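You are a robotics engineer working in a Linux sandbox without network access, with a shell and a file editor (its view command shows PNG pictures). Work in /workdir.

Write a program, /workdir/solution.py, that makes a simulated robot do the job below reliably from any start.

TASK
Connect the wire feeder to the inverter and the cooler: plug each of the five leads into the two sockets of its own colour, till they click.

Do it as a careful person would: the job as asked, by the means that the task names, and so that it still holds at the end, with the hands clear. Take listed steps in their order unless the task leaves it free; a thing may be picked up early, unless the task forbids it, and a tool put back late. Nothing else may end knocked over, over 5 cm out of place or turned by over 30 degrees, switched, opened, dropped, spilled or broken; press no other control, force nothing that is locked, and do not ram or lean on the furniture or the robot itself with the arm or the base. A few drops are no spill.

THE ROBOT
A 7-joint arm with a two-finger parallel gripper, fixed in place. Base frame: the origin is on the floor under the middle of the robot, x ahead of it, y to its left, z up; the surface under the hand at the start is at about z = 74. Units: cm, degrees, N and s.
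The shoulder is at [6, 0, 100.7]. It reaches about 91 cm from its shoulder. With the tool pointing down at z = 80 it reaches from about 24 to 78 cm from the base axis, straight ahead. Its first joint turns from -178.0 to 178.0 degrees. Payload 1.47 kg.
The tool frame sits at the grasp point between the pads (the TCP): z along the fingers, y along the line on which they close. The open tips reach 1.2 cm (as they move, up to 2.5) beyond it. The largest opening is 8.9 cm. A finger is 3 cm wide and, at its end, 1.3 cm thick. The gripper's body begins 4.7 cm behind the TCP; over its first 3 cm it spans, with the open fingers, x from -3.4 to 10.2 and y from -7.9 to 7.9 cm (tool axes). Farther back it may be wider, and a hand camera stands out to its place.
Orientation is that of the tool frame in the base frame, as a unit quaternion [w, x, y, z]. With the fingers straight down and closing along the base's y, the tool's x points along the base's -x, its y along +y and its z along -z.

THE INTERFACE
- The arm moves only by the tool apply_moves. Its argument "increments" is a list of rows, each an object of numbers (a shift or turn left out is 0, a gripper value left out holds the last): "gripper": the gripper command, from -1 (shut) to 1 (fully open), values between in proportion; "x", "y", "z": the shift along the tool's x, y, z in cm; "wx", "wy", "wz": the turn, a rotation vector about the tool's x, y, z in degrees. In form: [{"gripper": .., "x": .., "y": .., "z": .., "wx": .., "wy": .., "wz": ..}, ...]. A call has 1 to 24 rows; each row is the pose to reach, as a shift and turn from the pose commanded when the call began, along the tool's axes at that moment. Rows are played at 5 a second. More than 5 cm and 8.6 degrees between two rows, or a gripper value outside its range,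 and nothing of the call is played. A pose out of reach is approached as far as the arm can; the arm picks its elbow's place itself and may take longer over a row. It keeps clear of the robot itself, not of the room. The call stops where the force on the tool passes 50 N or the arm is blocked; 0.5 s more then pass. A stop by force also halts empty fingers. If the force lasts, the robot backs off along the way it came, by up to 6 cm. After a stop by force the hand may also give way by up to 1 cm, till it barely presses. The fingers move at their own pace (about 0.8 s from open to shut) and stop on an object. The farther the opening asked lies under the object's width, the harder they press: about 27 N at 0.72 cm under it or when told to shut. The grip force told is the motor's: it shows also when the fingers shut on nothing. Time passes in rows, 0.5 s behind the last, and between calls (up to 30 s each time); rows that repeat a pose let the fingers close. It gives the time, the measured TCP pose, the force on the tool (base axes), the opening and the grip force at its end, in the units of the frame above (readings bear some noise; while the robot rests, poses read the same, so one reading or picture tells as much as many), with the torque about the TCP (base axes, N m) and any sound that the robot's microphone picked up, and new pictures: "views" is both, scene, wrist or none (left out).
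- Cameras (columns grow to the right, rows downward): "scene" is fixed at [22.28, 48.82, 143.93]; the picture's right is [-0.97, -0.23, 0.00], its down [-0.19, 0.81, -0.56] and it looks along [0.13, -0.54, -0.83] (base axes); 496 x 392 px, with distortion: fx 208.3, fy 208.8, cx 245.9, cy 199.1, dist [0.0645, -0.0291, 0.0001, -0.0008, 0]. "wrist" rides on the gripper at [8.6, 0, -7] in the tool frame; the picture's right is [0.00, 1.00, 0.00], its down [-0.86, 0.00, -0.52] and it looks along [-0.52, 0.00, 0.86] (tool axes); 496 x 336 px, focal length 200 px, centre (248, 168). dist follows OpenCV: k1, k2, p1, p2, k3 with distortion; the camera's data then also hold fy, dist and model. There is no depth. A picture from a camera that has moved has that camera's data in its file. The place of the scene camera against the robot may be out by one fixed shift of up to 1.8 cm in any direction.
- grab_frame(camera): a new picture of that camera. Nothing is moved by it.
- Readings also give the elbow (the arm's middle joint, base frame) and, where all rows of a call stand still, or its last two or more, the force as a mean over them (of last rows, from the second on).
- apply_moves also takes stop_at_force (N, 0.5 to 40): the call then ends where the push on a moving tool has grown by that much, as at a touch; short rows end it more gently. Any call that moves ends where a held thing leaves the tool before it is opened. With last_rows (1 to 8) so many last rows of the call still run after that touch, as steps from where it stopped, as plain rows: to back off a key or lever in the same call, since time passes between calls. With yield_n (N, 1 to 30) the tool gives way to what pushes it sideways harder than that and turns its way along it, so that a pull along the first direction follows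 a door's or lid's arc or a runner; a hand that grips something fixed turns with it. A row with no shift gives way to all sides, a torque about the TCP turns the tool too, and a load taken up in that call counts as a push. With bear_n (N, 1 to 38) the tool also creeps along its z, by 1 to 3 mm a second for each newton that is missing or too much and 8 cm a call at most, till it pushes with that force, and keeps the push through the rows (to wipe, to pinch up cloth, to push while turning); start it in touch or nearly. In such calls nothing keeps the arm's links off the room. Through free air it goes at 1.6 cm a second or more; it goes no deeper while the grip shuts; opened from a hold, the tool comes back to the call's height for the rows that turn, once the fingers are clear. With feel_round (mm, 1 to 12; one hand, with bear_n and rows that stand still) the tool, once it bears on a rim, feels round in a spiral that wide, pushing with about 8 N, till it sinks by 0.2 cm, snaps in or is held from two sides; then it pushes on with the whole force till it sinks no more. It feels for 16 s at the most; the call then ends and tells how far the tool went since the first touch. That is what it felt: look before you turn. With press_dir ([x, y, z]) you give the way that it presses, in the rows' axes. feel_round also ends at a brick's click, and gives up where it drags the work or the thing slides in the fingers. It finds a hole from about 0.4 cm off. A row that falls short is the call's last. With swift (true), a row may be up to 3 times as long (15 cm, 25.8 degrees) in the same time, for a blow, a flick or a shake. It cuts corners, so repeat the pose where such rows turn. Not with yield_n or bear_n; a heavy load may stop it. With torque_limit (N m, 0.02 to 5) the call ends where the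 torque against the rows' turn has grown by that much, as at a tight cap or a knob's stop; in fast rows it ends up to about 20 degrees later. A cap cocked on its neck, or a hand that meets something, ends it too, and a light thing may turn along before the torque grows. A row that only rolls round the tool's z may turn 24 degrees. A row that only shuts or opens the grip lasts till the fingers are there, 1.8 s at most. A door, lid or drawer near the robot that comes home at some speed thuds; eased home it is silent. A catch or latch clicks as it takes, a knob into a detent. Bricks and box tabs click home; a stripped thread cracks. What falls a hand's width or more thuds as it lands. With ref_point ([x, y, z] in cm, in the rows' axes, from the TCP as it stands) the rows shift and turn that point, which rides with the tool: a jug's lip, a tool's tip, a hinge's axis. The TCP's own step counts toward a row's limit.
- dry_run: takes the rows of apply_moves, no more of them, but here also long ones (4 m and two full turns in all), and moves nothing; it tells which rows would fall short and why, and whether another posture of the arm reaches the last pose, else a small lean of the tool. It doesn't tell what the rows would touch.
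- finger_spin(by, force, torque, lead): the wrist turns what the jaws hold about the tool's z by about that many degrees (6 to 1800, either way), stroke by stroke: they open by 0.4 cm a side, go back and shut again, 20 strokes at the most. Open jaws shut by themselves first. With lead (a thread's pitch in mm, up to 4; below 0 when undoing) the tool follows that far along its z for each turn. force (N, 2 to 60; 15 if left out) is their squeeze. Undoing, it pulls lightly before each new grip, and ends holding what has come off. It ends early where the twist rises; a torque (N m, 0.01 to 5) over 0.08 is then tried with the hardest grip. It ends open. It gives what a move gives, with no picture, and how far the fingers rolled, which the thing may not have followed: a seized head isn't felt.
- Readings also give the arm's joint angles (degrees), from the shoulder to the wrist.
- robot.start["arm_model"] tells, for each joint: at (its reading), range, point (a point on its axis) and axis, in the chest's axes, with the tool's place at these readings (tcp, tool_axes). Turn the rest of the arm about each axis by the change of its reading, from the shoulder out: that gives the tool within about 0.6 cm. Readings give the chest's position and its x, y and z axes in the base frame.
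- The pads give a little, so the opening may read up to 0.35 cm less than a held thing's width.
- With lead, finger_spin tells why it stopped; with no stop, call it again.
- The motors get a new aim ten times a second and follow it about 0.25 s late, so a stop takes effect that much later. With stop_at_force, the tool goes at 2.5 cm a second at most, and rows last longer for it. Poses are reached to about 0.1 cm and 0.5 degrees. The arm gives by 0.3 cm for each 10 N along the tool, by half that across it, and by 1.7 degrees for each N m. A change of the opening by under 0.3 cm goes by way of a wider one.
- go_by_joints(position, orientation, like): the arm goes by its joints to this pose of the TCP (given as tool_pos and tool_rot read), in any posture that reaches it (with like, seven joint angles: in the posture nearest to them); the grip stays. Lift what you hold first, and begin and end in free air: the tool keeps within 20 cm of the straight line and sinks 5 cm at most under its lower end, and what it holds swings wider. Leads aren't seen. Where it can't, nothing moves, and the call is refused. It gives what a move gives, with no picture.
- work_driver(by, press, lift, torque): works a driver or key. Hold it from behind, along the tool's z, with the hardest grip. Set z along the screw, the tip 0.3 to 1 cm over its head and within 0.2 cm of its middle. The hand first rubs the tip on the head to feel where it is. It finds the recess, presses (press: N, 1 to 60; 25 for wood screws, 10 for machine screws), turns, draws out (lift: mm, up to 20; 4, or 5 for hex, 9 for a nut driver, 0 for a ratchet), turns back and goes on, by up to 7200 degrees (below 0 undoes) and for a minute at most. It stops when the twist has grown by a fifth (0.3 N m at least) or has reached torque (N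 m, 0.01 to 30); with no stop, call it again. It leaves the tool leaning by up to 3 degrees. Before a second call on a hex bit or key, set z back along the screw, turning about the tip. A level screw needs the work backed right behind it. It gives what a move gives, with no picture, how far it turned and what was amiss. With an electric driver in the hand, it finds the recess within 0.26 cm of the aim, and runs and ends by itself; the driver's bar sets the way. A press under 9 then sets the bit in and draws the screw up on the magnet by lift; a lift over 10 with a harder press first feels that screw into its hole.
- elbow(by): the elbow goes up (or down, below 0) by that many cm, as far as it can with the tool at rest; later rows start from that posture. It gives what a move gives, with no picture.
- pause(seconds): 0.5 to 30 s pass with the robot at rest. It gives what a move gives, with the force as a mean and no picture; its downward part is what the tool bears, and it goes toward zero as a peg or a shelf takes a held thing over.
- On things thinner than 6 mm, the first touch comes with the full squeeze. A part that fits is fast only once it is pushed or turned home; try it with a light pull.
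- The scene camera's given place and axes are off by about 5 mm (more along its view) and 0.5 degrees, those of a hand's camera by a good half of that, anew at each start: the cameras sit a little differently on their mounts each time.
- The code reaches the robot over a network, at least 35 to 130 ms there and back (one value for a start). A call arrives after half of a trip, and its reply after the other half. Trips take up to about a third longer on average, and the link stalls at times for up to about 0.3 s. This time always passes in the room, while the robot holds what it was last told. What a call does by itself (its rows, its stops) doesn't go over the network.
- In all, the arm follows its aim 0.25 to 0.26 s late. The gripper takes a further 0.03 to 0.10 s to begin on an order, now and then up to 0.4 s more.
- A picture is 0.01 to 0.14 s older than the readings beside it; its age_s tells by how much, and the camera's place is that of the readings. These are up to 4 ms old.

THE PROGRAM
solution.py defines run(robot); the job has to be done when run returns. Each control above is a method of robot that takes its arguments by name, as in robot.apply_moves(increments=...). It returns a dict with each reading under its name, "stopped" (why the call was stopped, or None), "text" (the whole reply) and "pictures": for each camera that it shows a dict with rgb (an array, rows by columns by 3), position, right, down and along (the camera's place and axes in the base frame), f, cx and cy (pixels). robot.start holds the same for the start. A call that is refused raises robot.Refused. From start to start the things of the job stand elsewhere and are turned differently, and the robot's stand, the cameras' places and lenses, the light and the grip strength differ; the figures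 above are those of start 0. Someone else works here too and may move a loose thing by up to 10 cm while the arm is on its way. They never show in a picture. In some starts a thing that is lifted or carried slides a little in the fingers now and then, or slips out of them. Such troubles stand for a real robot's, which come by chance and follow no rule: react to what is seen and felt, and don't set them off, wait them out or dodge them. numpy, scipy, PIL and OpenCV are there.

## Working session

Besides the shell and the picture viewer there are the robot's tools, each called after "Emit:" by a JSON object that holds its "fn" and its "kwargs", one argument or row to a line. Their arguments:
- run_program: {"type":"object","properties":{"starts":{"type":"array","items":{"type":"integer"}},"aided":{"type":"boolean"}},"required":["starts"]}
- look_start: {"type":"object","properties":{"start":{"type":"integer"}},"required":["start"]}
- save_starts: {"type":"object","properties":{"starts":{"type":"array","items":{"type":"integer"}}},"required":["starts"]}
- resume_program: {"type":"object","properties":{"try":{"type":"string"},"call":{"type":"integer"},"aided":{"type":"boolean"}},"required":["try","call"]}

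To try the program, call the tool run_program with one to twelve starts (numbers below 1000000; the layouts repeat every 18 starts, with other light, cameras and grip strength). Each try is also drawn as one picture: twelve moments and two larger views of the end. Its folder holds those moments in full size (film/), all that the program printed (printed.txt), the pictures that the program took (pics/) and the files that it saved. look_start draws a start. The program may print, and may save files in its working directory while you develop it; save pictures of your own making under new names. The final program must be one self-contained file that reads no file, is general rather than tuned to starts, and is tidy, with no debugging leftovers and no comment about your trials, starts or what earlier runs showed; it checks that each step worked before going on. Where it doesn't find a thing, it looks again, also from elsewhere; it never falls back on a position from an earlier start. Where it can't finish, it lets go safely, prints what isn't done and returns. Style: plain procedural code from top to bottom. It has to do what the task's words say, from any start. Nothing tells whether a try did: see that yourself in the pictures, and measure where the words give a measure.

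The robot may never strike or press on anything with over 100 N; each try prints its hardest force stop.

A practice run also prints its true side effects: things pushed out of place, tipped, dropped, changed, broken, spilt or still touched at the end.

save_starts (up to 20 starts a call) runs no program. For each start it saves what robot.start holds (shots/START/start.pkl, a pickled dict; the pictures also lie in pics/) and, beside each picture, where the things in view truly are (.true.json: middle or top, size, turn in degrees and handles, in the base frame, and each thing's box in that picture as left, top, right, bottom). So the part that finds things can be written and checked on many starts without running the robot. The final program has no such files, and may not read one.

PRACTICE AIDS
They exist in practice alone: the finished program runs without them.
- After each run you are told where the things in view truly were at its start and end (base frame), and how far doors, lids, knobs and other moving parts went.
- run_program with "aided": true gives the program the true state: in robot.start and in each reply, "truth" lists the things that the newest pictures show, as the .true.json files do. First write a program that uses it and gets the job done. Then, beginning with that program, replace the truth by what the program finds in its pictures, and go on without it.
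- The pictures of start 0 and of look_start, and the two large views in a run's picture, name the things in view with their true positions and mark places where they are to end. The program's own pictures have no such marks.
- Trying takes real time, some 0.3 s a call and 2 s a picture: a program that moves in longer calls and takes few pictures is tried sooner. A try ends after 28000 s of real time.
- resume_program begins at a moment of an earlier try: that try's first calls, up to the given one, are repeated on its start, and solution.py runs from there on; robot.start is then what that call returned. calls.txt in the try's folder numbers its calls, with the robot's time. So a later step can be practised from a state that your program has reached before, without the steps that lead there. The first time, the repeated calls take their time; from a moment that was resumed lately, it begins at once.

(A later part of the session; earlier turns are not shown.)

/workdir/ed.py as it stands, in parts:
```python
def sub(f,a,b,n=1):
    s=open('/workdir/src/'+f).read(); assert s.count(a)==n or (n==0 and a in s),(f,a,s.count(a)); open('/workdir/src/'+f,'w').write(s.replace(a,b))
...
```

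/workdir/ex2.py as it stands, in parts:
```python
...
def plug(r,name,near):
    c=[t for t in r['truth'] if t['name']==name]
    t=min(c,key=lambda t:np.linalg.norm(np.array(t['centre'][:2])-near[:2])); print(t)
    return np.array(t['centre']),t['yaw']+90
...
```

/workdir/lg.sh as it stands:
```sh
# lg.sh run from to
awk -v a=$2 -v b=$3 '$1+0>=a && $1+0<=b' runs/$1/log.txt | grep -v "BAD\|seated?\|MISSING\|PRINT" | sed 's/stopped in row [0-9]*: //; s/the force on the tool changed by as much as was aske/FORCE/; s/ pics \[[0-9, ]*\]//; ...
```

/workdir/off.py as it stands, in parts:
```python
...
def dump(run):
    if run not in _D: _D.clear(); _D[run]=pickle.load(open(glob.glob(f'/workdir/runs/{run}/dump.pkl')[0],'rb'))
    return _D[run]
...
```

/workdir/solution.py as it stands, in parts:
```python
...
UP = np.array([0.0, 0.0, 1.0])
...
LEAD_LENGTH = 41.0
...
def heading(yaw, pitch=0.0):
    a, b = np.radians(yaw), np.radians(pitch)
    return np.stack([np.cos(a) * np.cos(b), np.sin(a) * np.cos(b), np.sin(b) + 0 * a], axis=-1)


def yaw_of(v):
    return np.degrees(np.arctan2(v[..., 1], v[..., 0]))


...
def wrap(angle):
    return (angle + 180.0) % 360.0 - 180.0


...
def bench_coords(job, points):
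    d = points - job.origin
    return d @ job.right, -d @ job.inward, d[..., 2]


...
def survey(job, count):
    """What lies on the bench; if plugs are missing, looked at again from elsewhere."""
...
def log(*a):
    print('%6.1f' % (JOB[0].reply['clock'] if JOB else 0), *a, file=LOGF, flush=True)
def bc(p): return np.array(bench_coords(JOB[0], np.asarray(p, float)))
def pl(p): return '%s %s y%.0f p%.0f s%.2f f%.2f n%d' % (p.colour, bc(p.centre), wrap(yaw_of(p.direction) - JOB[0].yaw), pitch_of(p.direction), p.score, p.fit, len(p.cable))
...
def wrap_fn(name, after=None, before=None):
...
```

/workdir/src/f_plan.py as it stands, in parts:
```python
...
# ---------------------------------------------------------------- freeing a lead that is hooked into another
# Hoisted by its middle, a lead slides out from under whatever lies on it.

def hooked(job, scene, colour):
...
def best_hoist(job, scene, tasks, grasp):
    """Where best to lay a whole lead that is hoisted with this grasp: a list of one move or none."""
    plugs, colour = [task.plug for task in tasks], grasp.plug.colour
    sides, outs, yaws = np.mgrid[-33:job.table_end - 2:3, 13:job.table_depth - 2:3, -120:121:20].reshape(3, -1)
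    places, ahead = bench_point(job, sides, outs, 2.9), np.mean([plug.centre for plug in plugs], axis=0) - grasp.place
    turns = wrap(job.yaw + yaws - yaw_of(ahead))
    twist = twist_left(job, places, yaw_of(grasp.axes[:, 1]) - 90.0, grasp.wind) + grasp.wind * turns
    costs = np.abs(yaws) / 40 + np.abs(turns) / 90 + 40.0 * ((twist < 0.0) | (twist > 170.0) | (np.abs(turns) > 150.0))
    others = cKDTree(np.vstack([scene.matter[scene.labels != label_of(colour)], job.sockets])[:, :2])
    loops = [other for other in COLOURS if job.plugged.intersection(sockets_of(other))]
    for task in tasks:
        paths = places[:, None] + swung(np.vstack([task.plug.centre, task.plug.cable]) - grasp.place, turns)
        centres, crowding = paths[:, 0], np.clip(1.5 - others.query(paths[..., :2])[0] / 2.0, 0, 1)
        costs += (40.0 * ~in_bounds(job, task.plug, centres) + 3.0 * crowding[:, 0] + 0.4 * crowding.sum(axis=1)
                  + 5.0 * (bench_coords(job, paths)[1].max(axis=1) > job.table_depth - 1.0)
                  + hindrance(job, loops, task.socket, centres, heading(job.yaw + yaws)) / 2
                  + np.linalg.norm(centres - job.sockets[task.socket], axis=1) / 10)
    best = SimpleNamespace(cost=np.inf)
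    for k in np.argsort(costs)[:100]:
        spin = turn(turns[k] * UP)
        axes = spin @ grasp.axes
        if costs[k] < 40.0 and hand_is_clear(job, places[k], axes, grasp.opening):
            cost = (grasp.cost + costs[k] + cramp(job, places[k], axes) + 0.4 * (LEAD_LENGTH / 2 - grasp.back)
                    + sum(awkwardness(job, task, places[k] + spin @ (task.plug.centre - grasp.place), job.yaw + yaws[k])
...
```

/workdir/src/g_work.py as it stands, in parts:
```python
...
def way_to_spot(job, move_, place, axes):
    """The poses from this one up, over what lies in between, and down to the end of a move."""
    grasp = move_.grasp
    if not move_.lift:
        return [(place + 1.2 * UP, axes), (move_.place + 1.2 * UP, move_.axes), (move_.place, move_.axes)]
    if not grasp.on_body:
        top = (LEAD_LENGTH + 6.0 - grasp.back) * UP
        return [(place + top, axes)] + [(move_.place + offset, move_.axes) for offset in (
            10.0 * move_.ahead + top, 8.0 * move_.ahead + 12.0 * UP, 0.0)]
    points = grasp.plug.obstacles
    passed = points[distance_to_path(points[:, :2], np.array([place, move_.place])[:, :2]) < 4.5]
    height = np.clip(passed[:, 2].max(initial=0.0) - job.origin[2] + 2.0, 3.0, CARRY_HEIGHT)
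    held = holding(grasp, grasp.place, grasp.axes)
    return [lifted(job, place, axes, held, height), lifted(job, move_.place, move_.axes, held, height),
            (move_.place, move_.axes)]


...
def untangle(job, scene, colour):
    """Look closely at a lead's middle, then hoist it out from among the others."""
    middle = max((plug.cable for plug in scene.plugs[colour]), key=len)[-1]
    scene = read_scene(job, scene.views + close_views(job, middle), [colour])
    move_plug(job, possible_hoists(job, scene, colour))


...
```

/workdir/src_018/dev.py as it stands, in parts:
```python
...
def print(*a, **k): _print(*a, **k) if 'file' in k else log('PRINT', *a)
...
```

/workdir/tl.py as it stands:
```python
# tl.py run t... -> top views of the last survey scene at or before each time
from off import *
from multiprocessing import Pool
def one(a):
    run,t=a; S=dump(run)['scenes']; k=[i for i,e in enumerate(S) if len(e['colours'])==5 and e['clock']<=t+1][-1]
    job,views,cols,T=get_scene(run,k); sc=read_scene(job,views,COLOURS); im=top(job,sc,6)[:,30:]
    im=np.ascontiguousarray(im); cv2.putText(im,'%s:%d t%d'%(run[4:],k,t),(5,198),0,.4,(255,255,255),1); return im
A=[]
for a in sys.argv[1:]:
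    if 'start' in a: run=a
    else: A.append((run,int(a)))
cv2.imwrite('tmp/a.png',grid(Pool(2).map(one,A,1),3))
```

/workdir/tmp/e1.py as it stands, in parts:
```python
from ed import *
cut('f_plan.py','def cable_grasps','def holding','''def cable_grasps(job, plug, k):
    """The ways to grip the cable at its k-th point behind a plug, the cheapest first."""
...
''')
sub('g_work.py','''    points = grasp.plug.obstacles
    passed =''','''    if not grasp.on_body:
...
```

View /workdir/tmp/a.png

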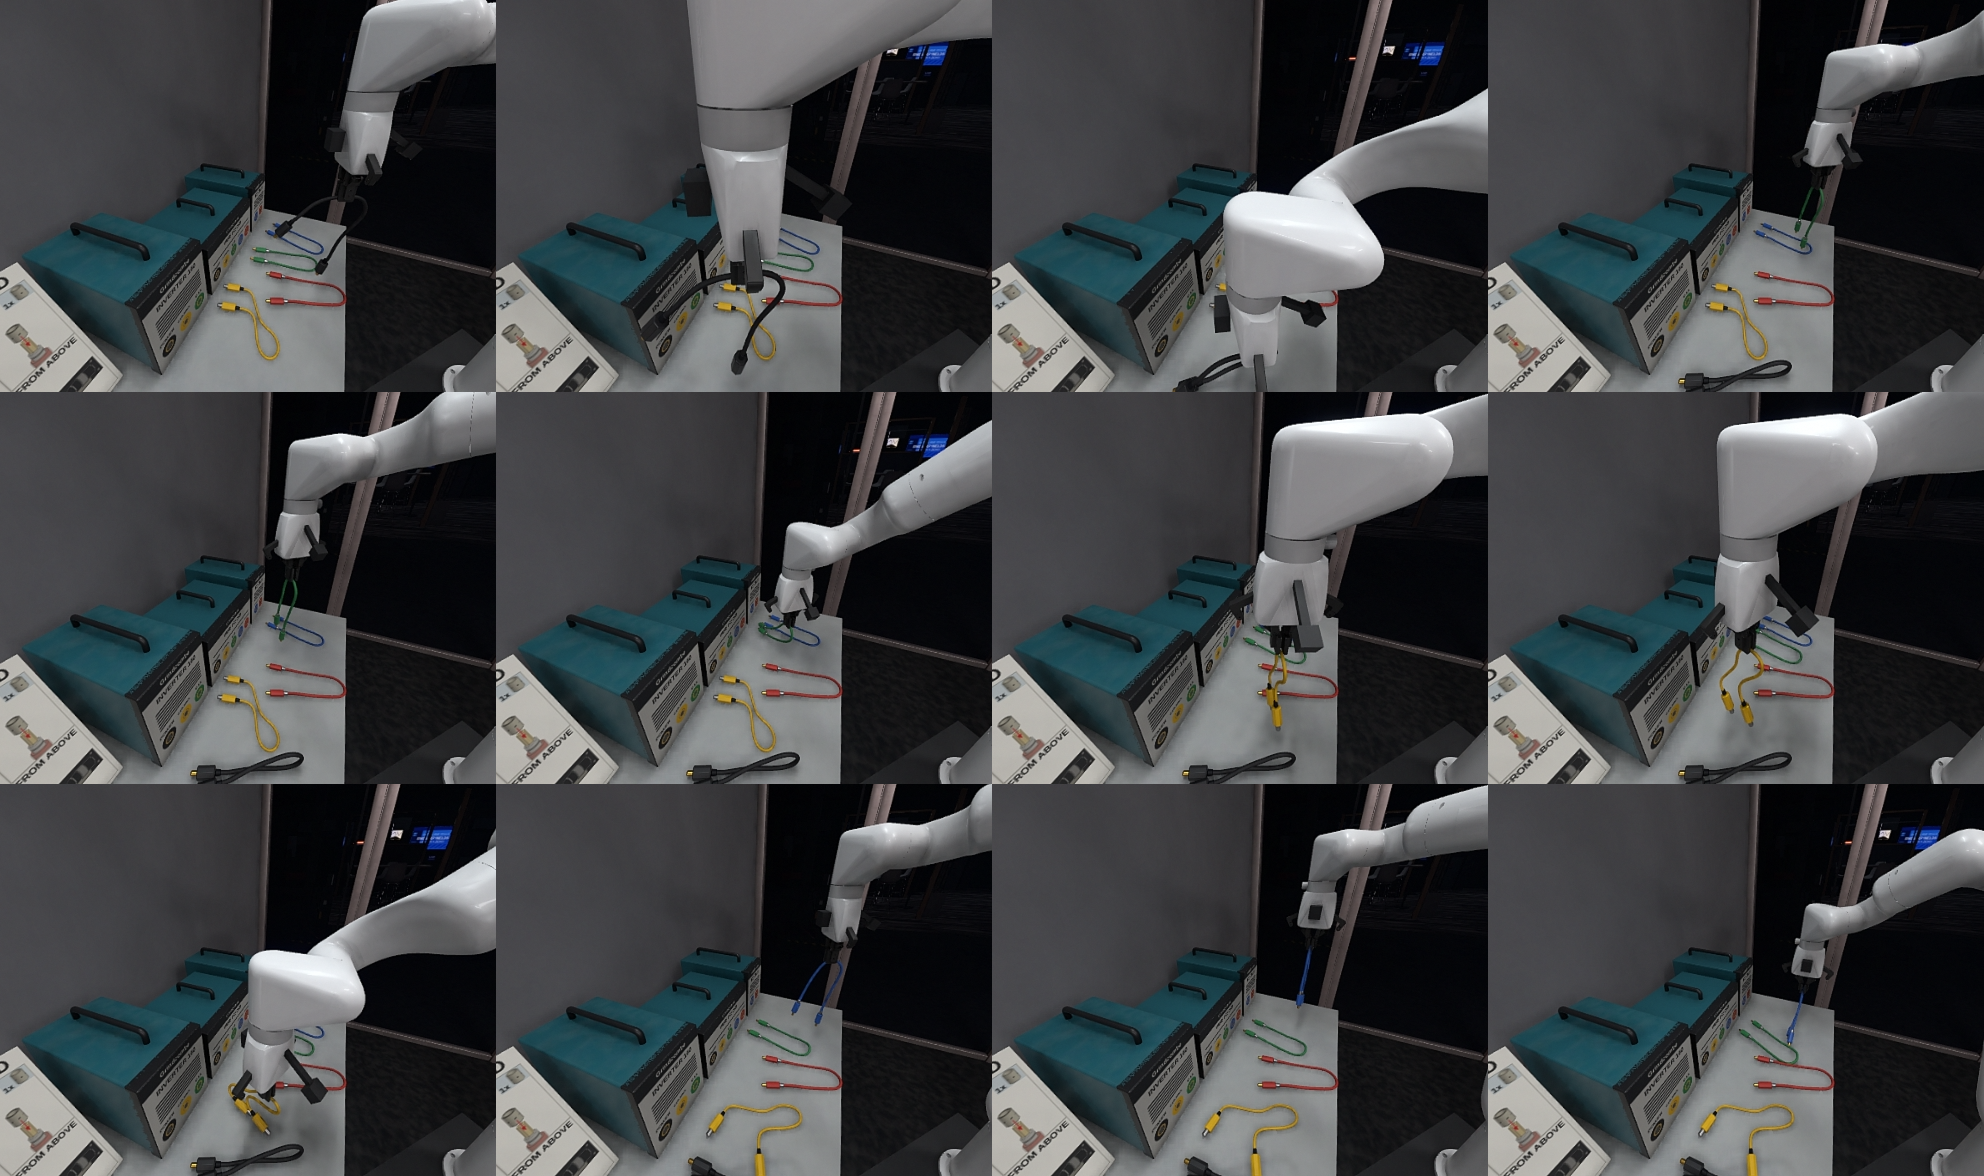

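```bash
cd /workdir && python - <<'E'
import cv2,glob,numpy as np
fs=sorted(glob.glob('runs/019_start7/h*.png'))[3:12]
ims=[cv2.resize(cv2.imread(f)[130:,130:400],None,fx=1.3,fy=1.3) for f in fs]
while len(ims)%5: ims.append(ims[0]*0)
cv2.imwrite('tmp/b.png',np.vstack([np.hstack(ims[r:r+5]) for r in range(0,len(ims),5)]))
E
sh lg.sh 019_start7 300 445; OMP_NUM_THREADS=1 python tl.py 019_start7 264 400 501 666 019_start16 546 019_start1 490
```

```text
 313.1 took 0.67 firm False lean 3 short 0.12
 313.1 ahead 0 predicted [-9. 9.6 1.1] y-1
 313.1 lay at [-12. 28. 2.9]
 324.5 at [-0.8 27.1 29.7] F [-0.2 0.6 0. ]
 330.9 at [-12.1 17.9 30. ] F [ 0.4 -0.1 -0.3]
 337.7 at [-12.1 20. 14.8] F [-0.2 1.2 0.8]
 372.7 scene 6 plugged []
 391.5 scene 7 plugged []
 409.2 scene 8 plugged []
 409.2 yellow [-27. 12.8 1. ] y-11 p-1 s0.81 f0.86 n19 err [-0.1 -0.1 0.1 0.7 1. ]
 409.2 yellow [-32.8 11.7 1. ] y-10 p-2 s0.66 f0.83 n19 err [-0.1 -0. 0.1 1.2 1.7]
 409.2 shifting cost 5.0 wind 1 open 1.8 body 0 roll None at [-35.1 30.2 2.6] back 19.0 total 9.0 to [-9. 9.6 1.2] y6 | next ['9c', '10c', '10c', '10c
 437.2 . None thud, thud [-16.8 27.9 36.1] F [0.1, 0.2, -0.2] w 8.88
```

View /workdir/tmp/b.png

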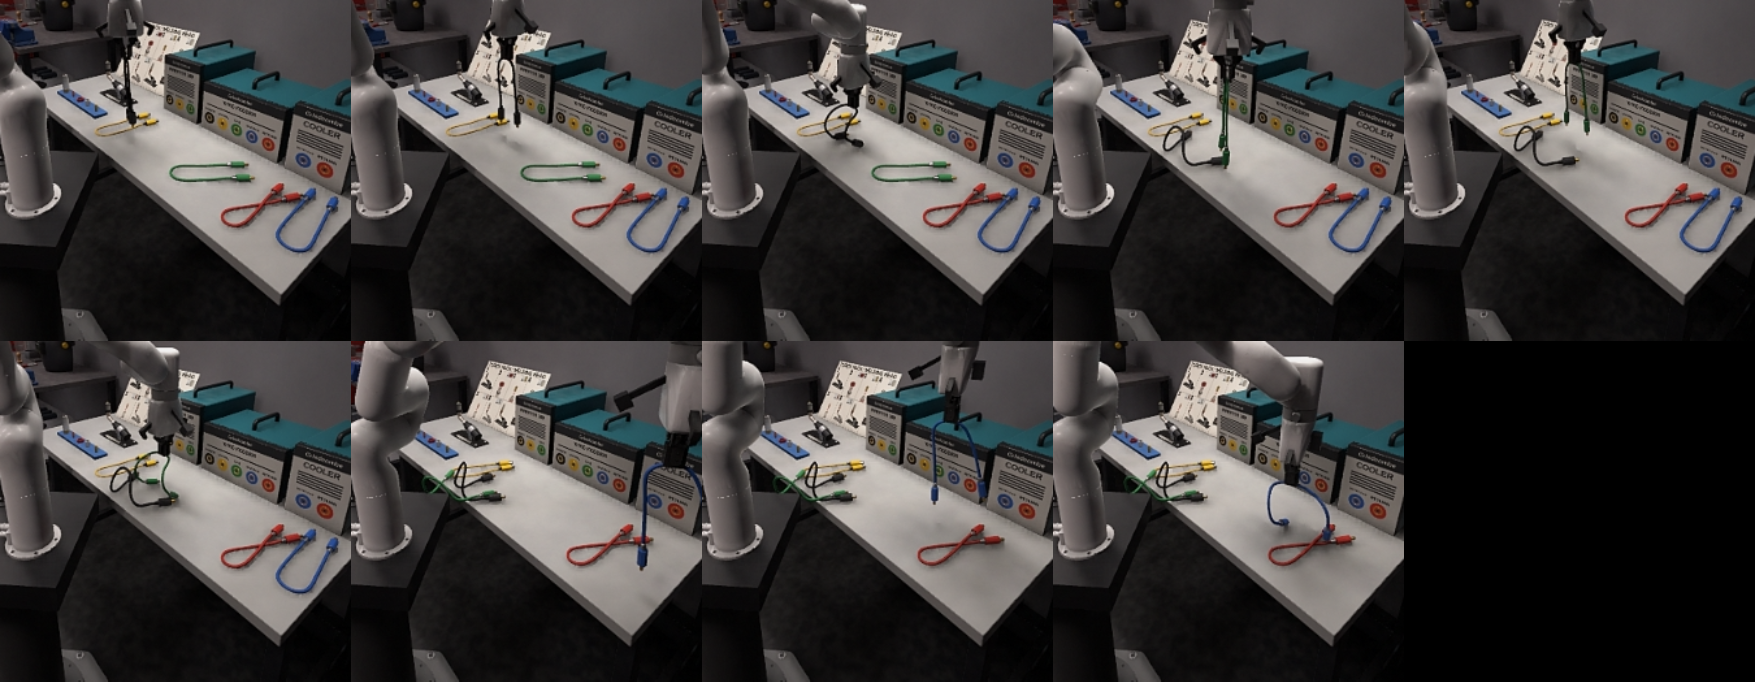

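View /workdir/tmp/a.png

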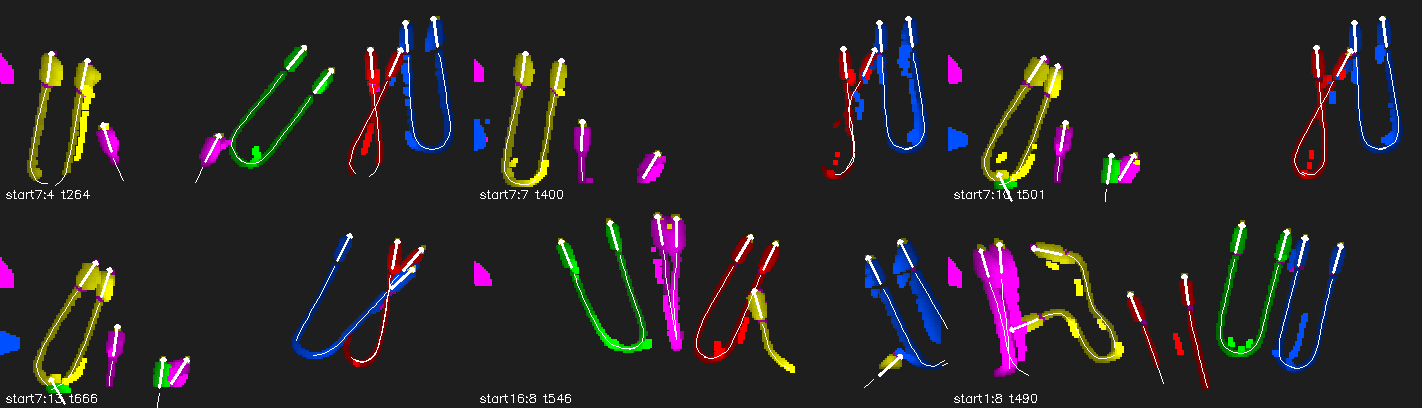

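```bash
cd /workdir && cat > tmp/e2.py <<'E'
from ed import *
sub('g_work.py','''        top = (LEAD_LENGTH + 6.0 - grasp.back) * UP
        return [(place + top, axes)] + [(move_.place + offset, move_.axes) for offset in (
            10.0 * move_.ahead + top, 8.0 * move_.ahead + 12.0 * UP, 0.0)]
''','''        top = LEAD_LENGTH + 6.0 - grasp.back
        arc = ((HANG, top), (HANG, top - 4.0), (0.4 * HANG, 14.0), (0.0, 4.0), (0.0, 0.0))
        return [(place + top * UP, axes)] + [(move_.place + ahead * move_.ahead + up * UP, move_.axes) for ahead, up in arc]
''')
sub('f_plan.py','''# Hoisted by its middle, a lead slides out from under whatever lies on it.
''','''# Hoisted by its middle, a lead slides out from under whatever lies on it. To lie flat again, it
# has to be drawn back by its hanging length while it is lowered.

HANG = 19.0

''')
sub('f_plan.py','''    sides, outs, yaws = np.mgrid[-33:job.table_end - 2:3, 13:job.table_depth - 2:3, -120:121:20].reshape(3, -1)
''','''    sides, outs, yaws = np.mgrid[-33:job.table_end - 2:3, job.table_depth - 4:12:-3, -120:121:20].reshape(3, -1)
''')
sub('f_plan.py','''    others = cKDTree(''','''    side, out, _ = bench_coords(job, places + HANG * heading(job.yaw + yaws))
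    costs += 40.0 * (out < 10.5) + np.maximum(np.abs(side) + 10.0 - job.table_end, 0.0)
    others = cKDTree(''')
sub('f_plan.py','''                  + 5.0 * (bench_coords(job, paths)[1].max(axis=1) > job.table_depth - 1.0)
''','''                  + 5.0 * (bench_coords(job, paths)[1].max(axis=1) > job.table_depth)
''')
E
PYTHONPATH=. python tmp/e2.py; ./build.sh; cat > tmp/hoist_exp.py <<'E'

def _fa(r, job, place, axes, force):
    if HO[0] and 0.3 < job.reply['grip_width'] < 1.5 and 79 < job.place[2] < 92:
        p = job.robot.grab_frame(camera='scene')
        cv2.imwrite('h%02d.png' % HO[1], p['pictures']['scene']['rgb'][..., ::-1]); HO[1] += 1
HO = [0, 0]
wrap_fn('feel_along', _fa)
def _ld(job, m):
    g = m.grasp; R = m.axes @ g.axes.T
    log('   ahead %.0f' % wrap(yaw_of(m.ahead) - job.yaw), 'back', g.back, 'predicted', bc(m.place + R @ (g.plug.centre - g.place)), 'y%.0f' % wrap(yaw_of(R @ g.plug.direction) - job.yaw))
wrap_fn('lay_down', before=_ld)
def connect_leads(job):
    HO[0] = 1; last = None
    for count, colour in enumerate(['red', 'black', 'green', 'yellow', 'blue', None]):
        scene = survey(job, count)
        if last:
            for p in scene.plugs[last]: log('   landed', pl(p))
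        last = colour
        if colour and scene.plugs[colour]:
            try:
                untangle(job, scene, colour)
            except Trouble as t:
                log('!! TROUBLE', t)
E
cat tmp/hoist_exp.py >> solution.py; python -m py_compile solution.py
```

```text
(no output)
```

Emit:
{"fn": "run_program", "kwargs": {
  "starts": [1,3,7,16],
  "aided": true
}}

```text
start 1: the program ran to its end; ended at 601 s after 298 calls; force stops 0; side effects: none; picture: runs/020_start1/film.png
truly, at the start (base frame, cm): yellow control lead middle [35.9, 32.9, 74.4]; yellow plug middle [42.6, 38.6, 74.9], turned -32.0 degrees; yellow plug middle [47.7, 35.4, 74.9], turned -33.0 degrees; black power lead middle [34.5, 18.3, 74.8]; black plug middle [36.2, 30.0, 75.1], turned -24.0 degrees; black plug middle [42.1, 27.9, 75.1], turned -25.0 degrees; red water hose middle [36.5, 14.6, 74.6]; red plug middle [44.5, 22.9, 75.0], turned -57.0 degrees; red plug middle [46.4, 20.8, 74.8], turned -45.0 degrees; green gas hose middle [50.2, 13.0, 74.5]; green plug middle [54.8, 24.0, 74.8], turned -37.0 degrees; green plug middle [58.8, 21.3, 74.8], turned -33.0 degrees; blue water hose middle [57.1, 4.7, 74.5]; blue plug middle [65.6, 13.2, 74.8], turned -60.0 degrees; blue plug middle [68.6, 8.0, 74.8], turned -59.0 degrees
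truly, at the end (base frame, cm): yellow control lead middle [29.2, 42.0, 74.5]; yellow plug middle [36.5, 37.1, 74.9], turned -106.0 degrees; yellow plug middle [36.9, 33.2, 74.9], turned -93.0 degrees; black power lead middle [26.3, 25.4, 74.9]; black plug middle [27.7, 36.6, 75.1], turned -170.0 degrees; black plug middle [18.4, 36.3, 75.2], turned -155.0 degrees; red water hose middle [37.6, 14.1, 74.5]; red plug middle [38.2, 26.7, 74.8], turned -17.0 degrees; red plug middle [47.4, 22.0, 74.8], turned -36.0 degrees; green gas hose middle [50.8, 15.5, 74.9]; green plug middle [44.4, 25.5, 75.1], turned 13.0 degrees; green plug middle [52.2, 27.9, 74.9], turned 11.0 degrees; blue water hose middle [63.5, -2.6, 74.5]; blue plug middle [63.0, 8.9, 74.8], turned -13.0 degrees; blue plug middle [67.1, 8.8, 74.8], turned -5.0 degrees; brass tip holder middle [8.9, 48.5, 76.5], turned -45.0 degrees

start 3: the program ran to its end; ended at 638 s after 290 calls; force stops 0; side effects: none; picture: runs/020_start3/film.png
truly, at the start (base frame, cm): yellow control lead middle [42.1, 10.9, 74.5]; yellow plug middle [53.6, 14.5, 74.9], turned -87.0 degrees; yellow plug middle [53.9, 8.5, 74.9], turned -87.0 degrees; black power lead middle [45.1, 2.0, 74.6]; black plug middle [57.0, 1.9, 75.1], turned -105.0 degrees; black plug middle [55.5, -3.9, 75.1], turned -105.0 degrees; red water hose middle [42.9, -13.7, 74.5]; red plug middle [54.8, -12.2, 74.8], turned -97.0 degrees; red plug middle [54.1, -18.2, 74.8], turned -97.0 degrees; green gas hose middle [40.4, -34.8, 74.8]; green plug middle [48.1, -25.6, 74.8], turned -53.0 degrees; green plug middle [50.9, -29.5, 74.9], turned -50.0 degrees; blue water hose middle [45.0, -34.3, 75.3]; blue plug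 middle [54.1, -41.6, 75.0], turned -141.0 degrees; blue plug middle [52.4, -43.2, 74.9], turned -128.0 degrees
truly, at the end (base frame, cm): yellow control lead middle [47.8, 11.3, 77.3]; yellow plug middle [53.6, 1.4, 75.4], turned 23.0 degrees; yellow plug middle [49.7, 0.6, 75.4], turned -9.0 degrees; black power lead middle [45.0, -4.7, 74.6]; black plug middle [50.8, 5.9, 75.1], turned -49.0 degrees; black plug middle [57.4, -1.2, 75.1], turned -59.0 degrees; red water hose middle [43.7, -20.3, 74.5]; red plug middle [52.4, -13.0, 74.8], turned -67.0 degrees; red plug middle [55.1, -16.2, 74.8], turned -57.0 degrees; green gas hose middle [55.8, -32.9, 74.5]; green plug middle [52.6, -21.6, 74.8], turned 3.0 degrees; green plug middle [54.8, -21.5, 74.8], turned 20.0 degrees; blue water hose middle [43.0, -37.9, 75.5]; blue plug middle [46.4, -27.1, 74.8], turned -47.0 degrees; blue plug middle [48.3, -27.2, 74.8], turned -26.0 degrees; brass tip holder middle [45.6, 33.0, 76.5], turned -90.0 degrees

start 7: the program ran to its end; ended at 572 s after 273 calls; force stops 1, the hardest at 50 N; side effects: none; picture: runs/020_start7/film.png
truly, at the start (base frame, cm): yellow control lead middle [19.1, 37.5, 74.5]; yellow plug middle [27.0, 46.5, 74.9], turned -56.0 degrees; yellow plug middle [30.4, 41.6, 74.9], turned -56.0 degrees; black power lead middle [30.3, 35.0, 74.6]; black plug middle [40.8, 40.7, 75.1], turned -76.0 degrees; black plug middle [42.3, 34.9, 75.1], turned -76.0 degrees; red water hose middle [45.3, 18.2, 74.7]; red plug middle [51.0, 28.9, 74.8], turned -43.0 degrees; red plug middle [55.7, 24.1, 74.9], turned -45.0 degrees; green gas hose middle [46.9, 14.2, 74.7]; green plug middle [58.6, 16.2, 74.9], turned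 -95.0 degrees; green plug middle [58.5, 11.0, 74.8], turned -92.0 degrees; blue water hose middle [67.5, -2.4, 74.5]; blue plug middle [72.1, 8.7, 74.8], turned -37.0 degrees; blue plug middle [76.9, 5.1, 74.8], turned -37.0 degrees
truly, at the end (base frame, cm): yellow control lead middle [24.1, 33.2, 74.5]; yellow plug middle [34.8, 39.9, 74.9], turned -70.0 degrees; yellow plug middle [35.5, 33.7, 74.9], turned -69.0 degrees; black power lead middle [48.4, 12.1, 74.7]; black plug middle [58.2, 19.6, 75.1], turned -67.0 degrees; black plug middle [59.9, 13.9, 75.1], turned -64.0 degrees; red water hose middle [35.2, 23.2, 74.8]; red plug middle [44.3, 33.7, 74.9], turned -58.0 degrees; red plug middle [47.7, 17.4, 74.8], turned -97.0 degrees; green gas hose middle [35.4, 23.3, 74.5]; green plug middle [47.1, 25.9, 74.8], turned -92.0 degrees; green plug middle [46.8, 19.3, 74.8], turned -94.0 degrees; blue water hose middle [58.4, -2.1, 74.5]; blue plug middle [59.6, 9.3, 74.8], turned -23.0 degrees; blue plug middle [64.6, 8.5, 74.8], turned -17.0 degrees; brass tip holder middle [8.9, 48.5, 76.5], turned -45.0 degrees

start 16: the program ran to its end; ended at 645 s after 289 calls; force stops 0; side effects: none; picture: runs/020_start16/film.png
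truly, at the start (base frame, cm): yellow control lead middle [37.8, 18.9, 74.5]; yellow plug middle [48.2, 25.0, 74.9], turned -74.0 degrees; yellow plug middle [49.9, 19.2, 74.9], turned -74.0 degrees; black power lead middle [30.0, 0.4, 74.9]; black plug middle [38.2, 7.8, 75.4], turned 142.0 degrees; black plug middle [40.3, 5.0, 75.2], turned 104.0 degrees; red water hose middle [34.7, -9.3, 74.5]; red plug middle [46.4, -8.4, 74.8], turned -101.0 degrees; red plug middle [45.9, -13.7, 74.8], turned -97.0 degrees; green gas hose middle [42.2, -19.2, 74.5]; green plug middle [53.4, -23.3, 74.8], turned -125.0 degrees; green plug middle [50.0, -28.2, 74.8], turned -125.0 degrees; blue water hose middle [38.2, -42.9, 74.4]; blue plug middle [47.2, -34.9, 74.8], turned -63.0 degrees; blue plug middle [49.9, -40.2, 74.8], turned -63.0 degrees
truly, at the end (base frame, cm): yellow control lead middle [36.6, 11.0, 75.6]; yellow plug middle [44.6, 3.2, 75.2], turned -154.0 degrees; yellow plug middle [41.1, -0.7, 75.2], turned -146.0 degrees; black power lead middle [38.0, 4.1, 75.0]; black plug middle [45.6, 12.8, 75.2], turned -40.0 degrees; black plug middle [42.9, 14.3, 75.1], turned -24.0 degrees; red water hose middle [37.1, -5.6, 74.5]; red plug middle [48.4, -4.8, 74.8], turned -99.0 degrees; red plug middle [48.8, -7.1, 74.8], turned -87.0 degrees; green gas hose middle [36.6, -23.2, 74.5]; green plug middle [37.1, -10.6, 74.9], turned -21.0 degrees; green plug middle [46.9, -15.6, 74.8], turned -36.0 degrees; blue water hose middle [40.1, -34.1, 74.5]; blue plug middle [44.6, -23.4, 74.8], turned -41.0 degrees; blue plug middle [50.0, -26.6, 74.8], turned -38.0 degrees; brass tip holder middle [35.6, 38.0, 76.5], turned -90.0 degrees
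```

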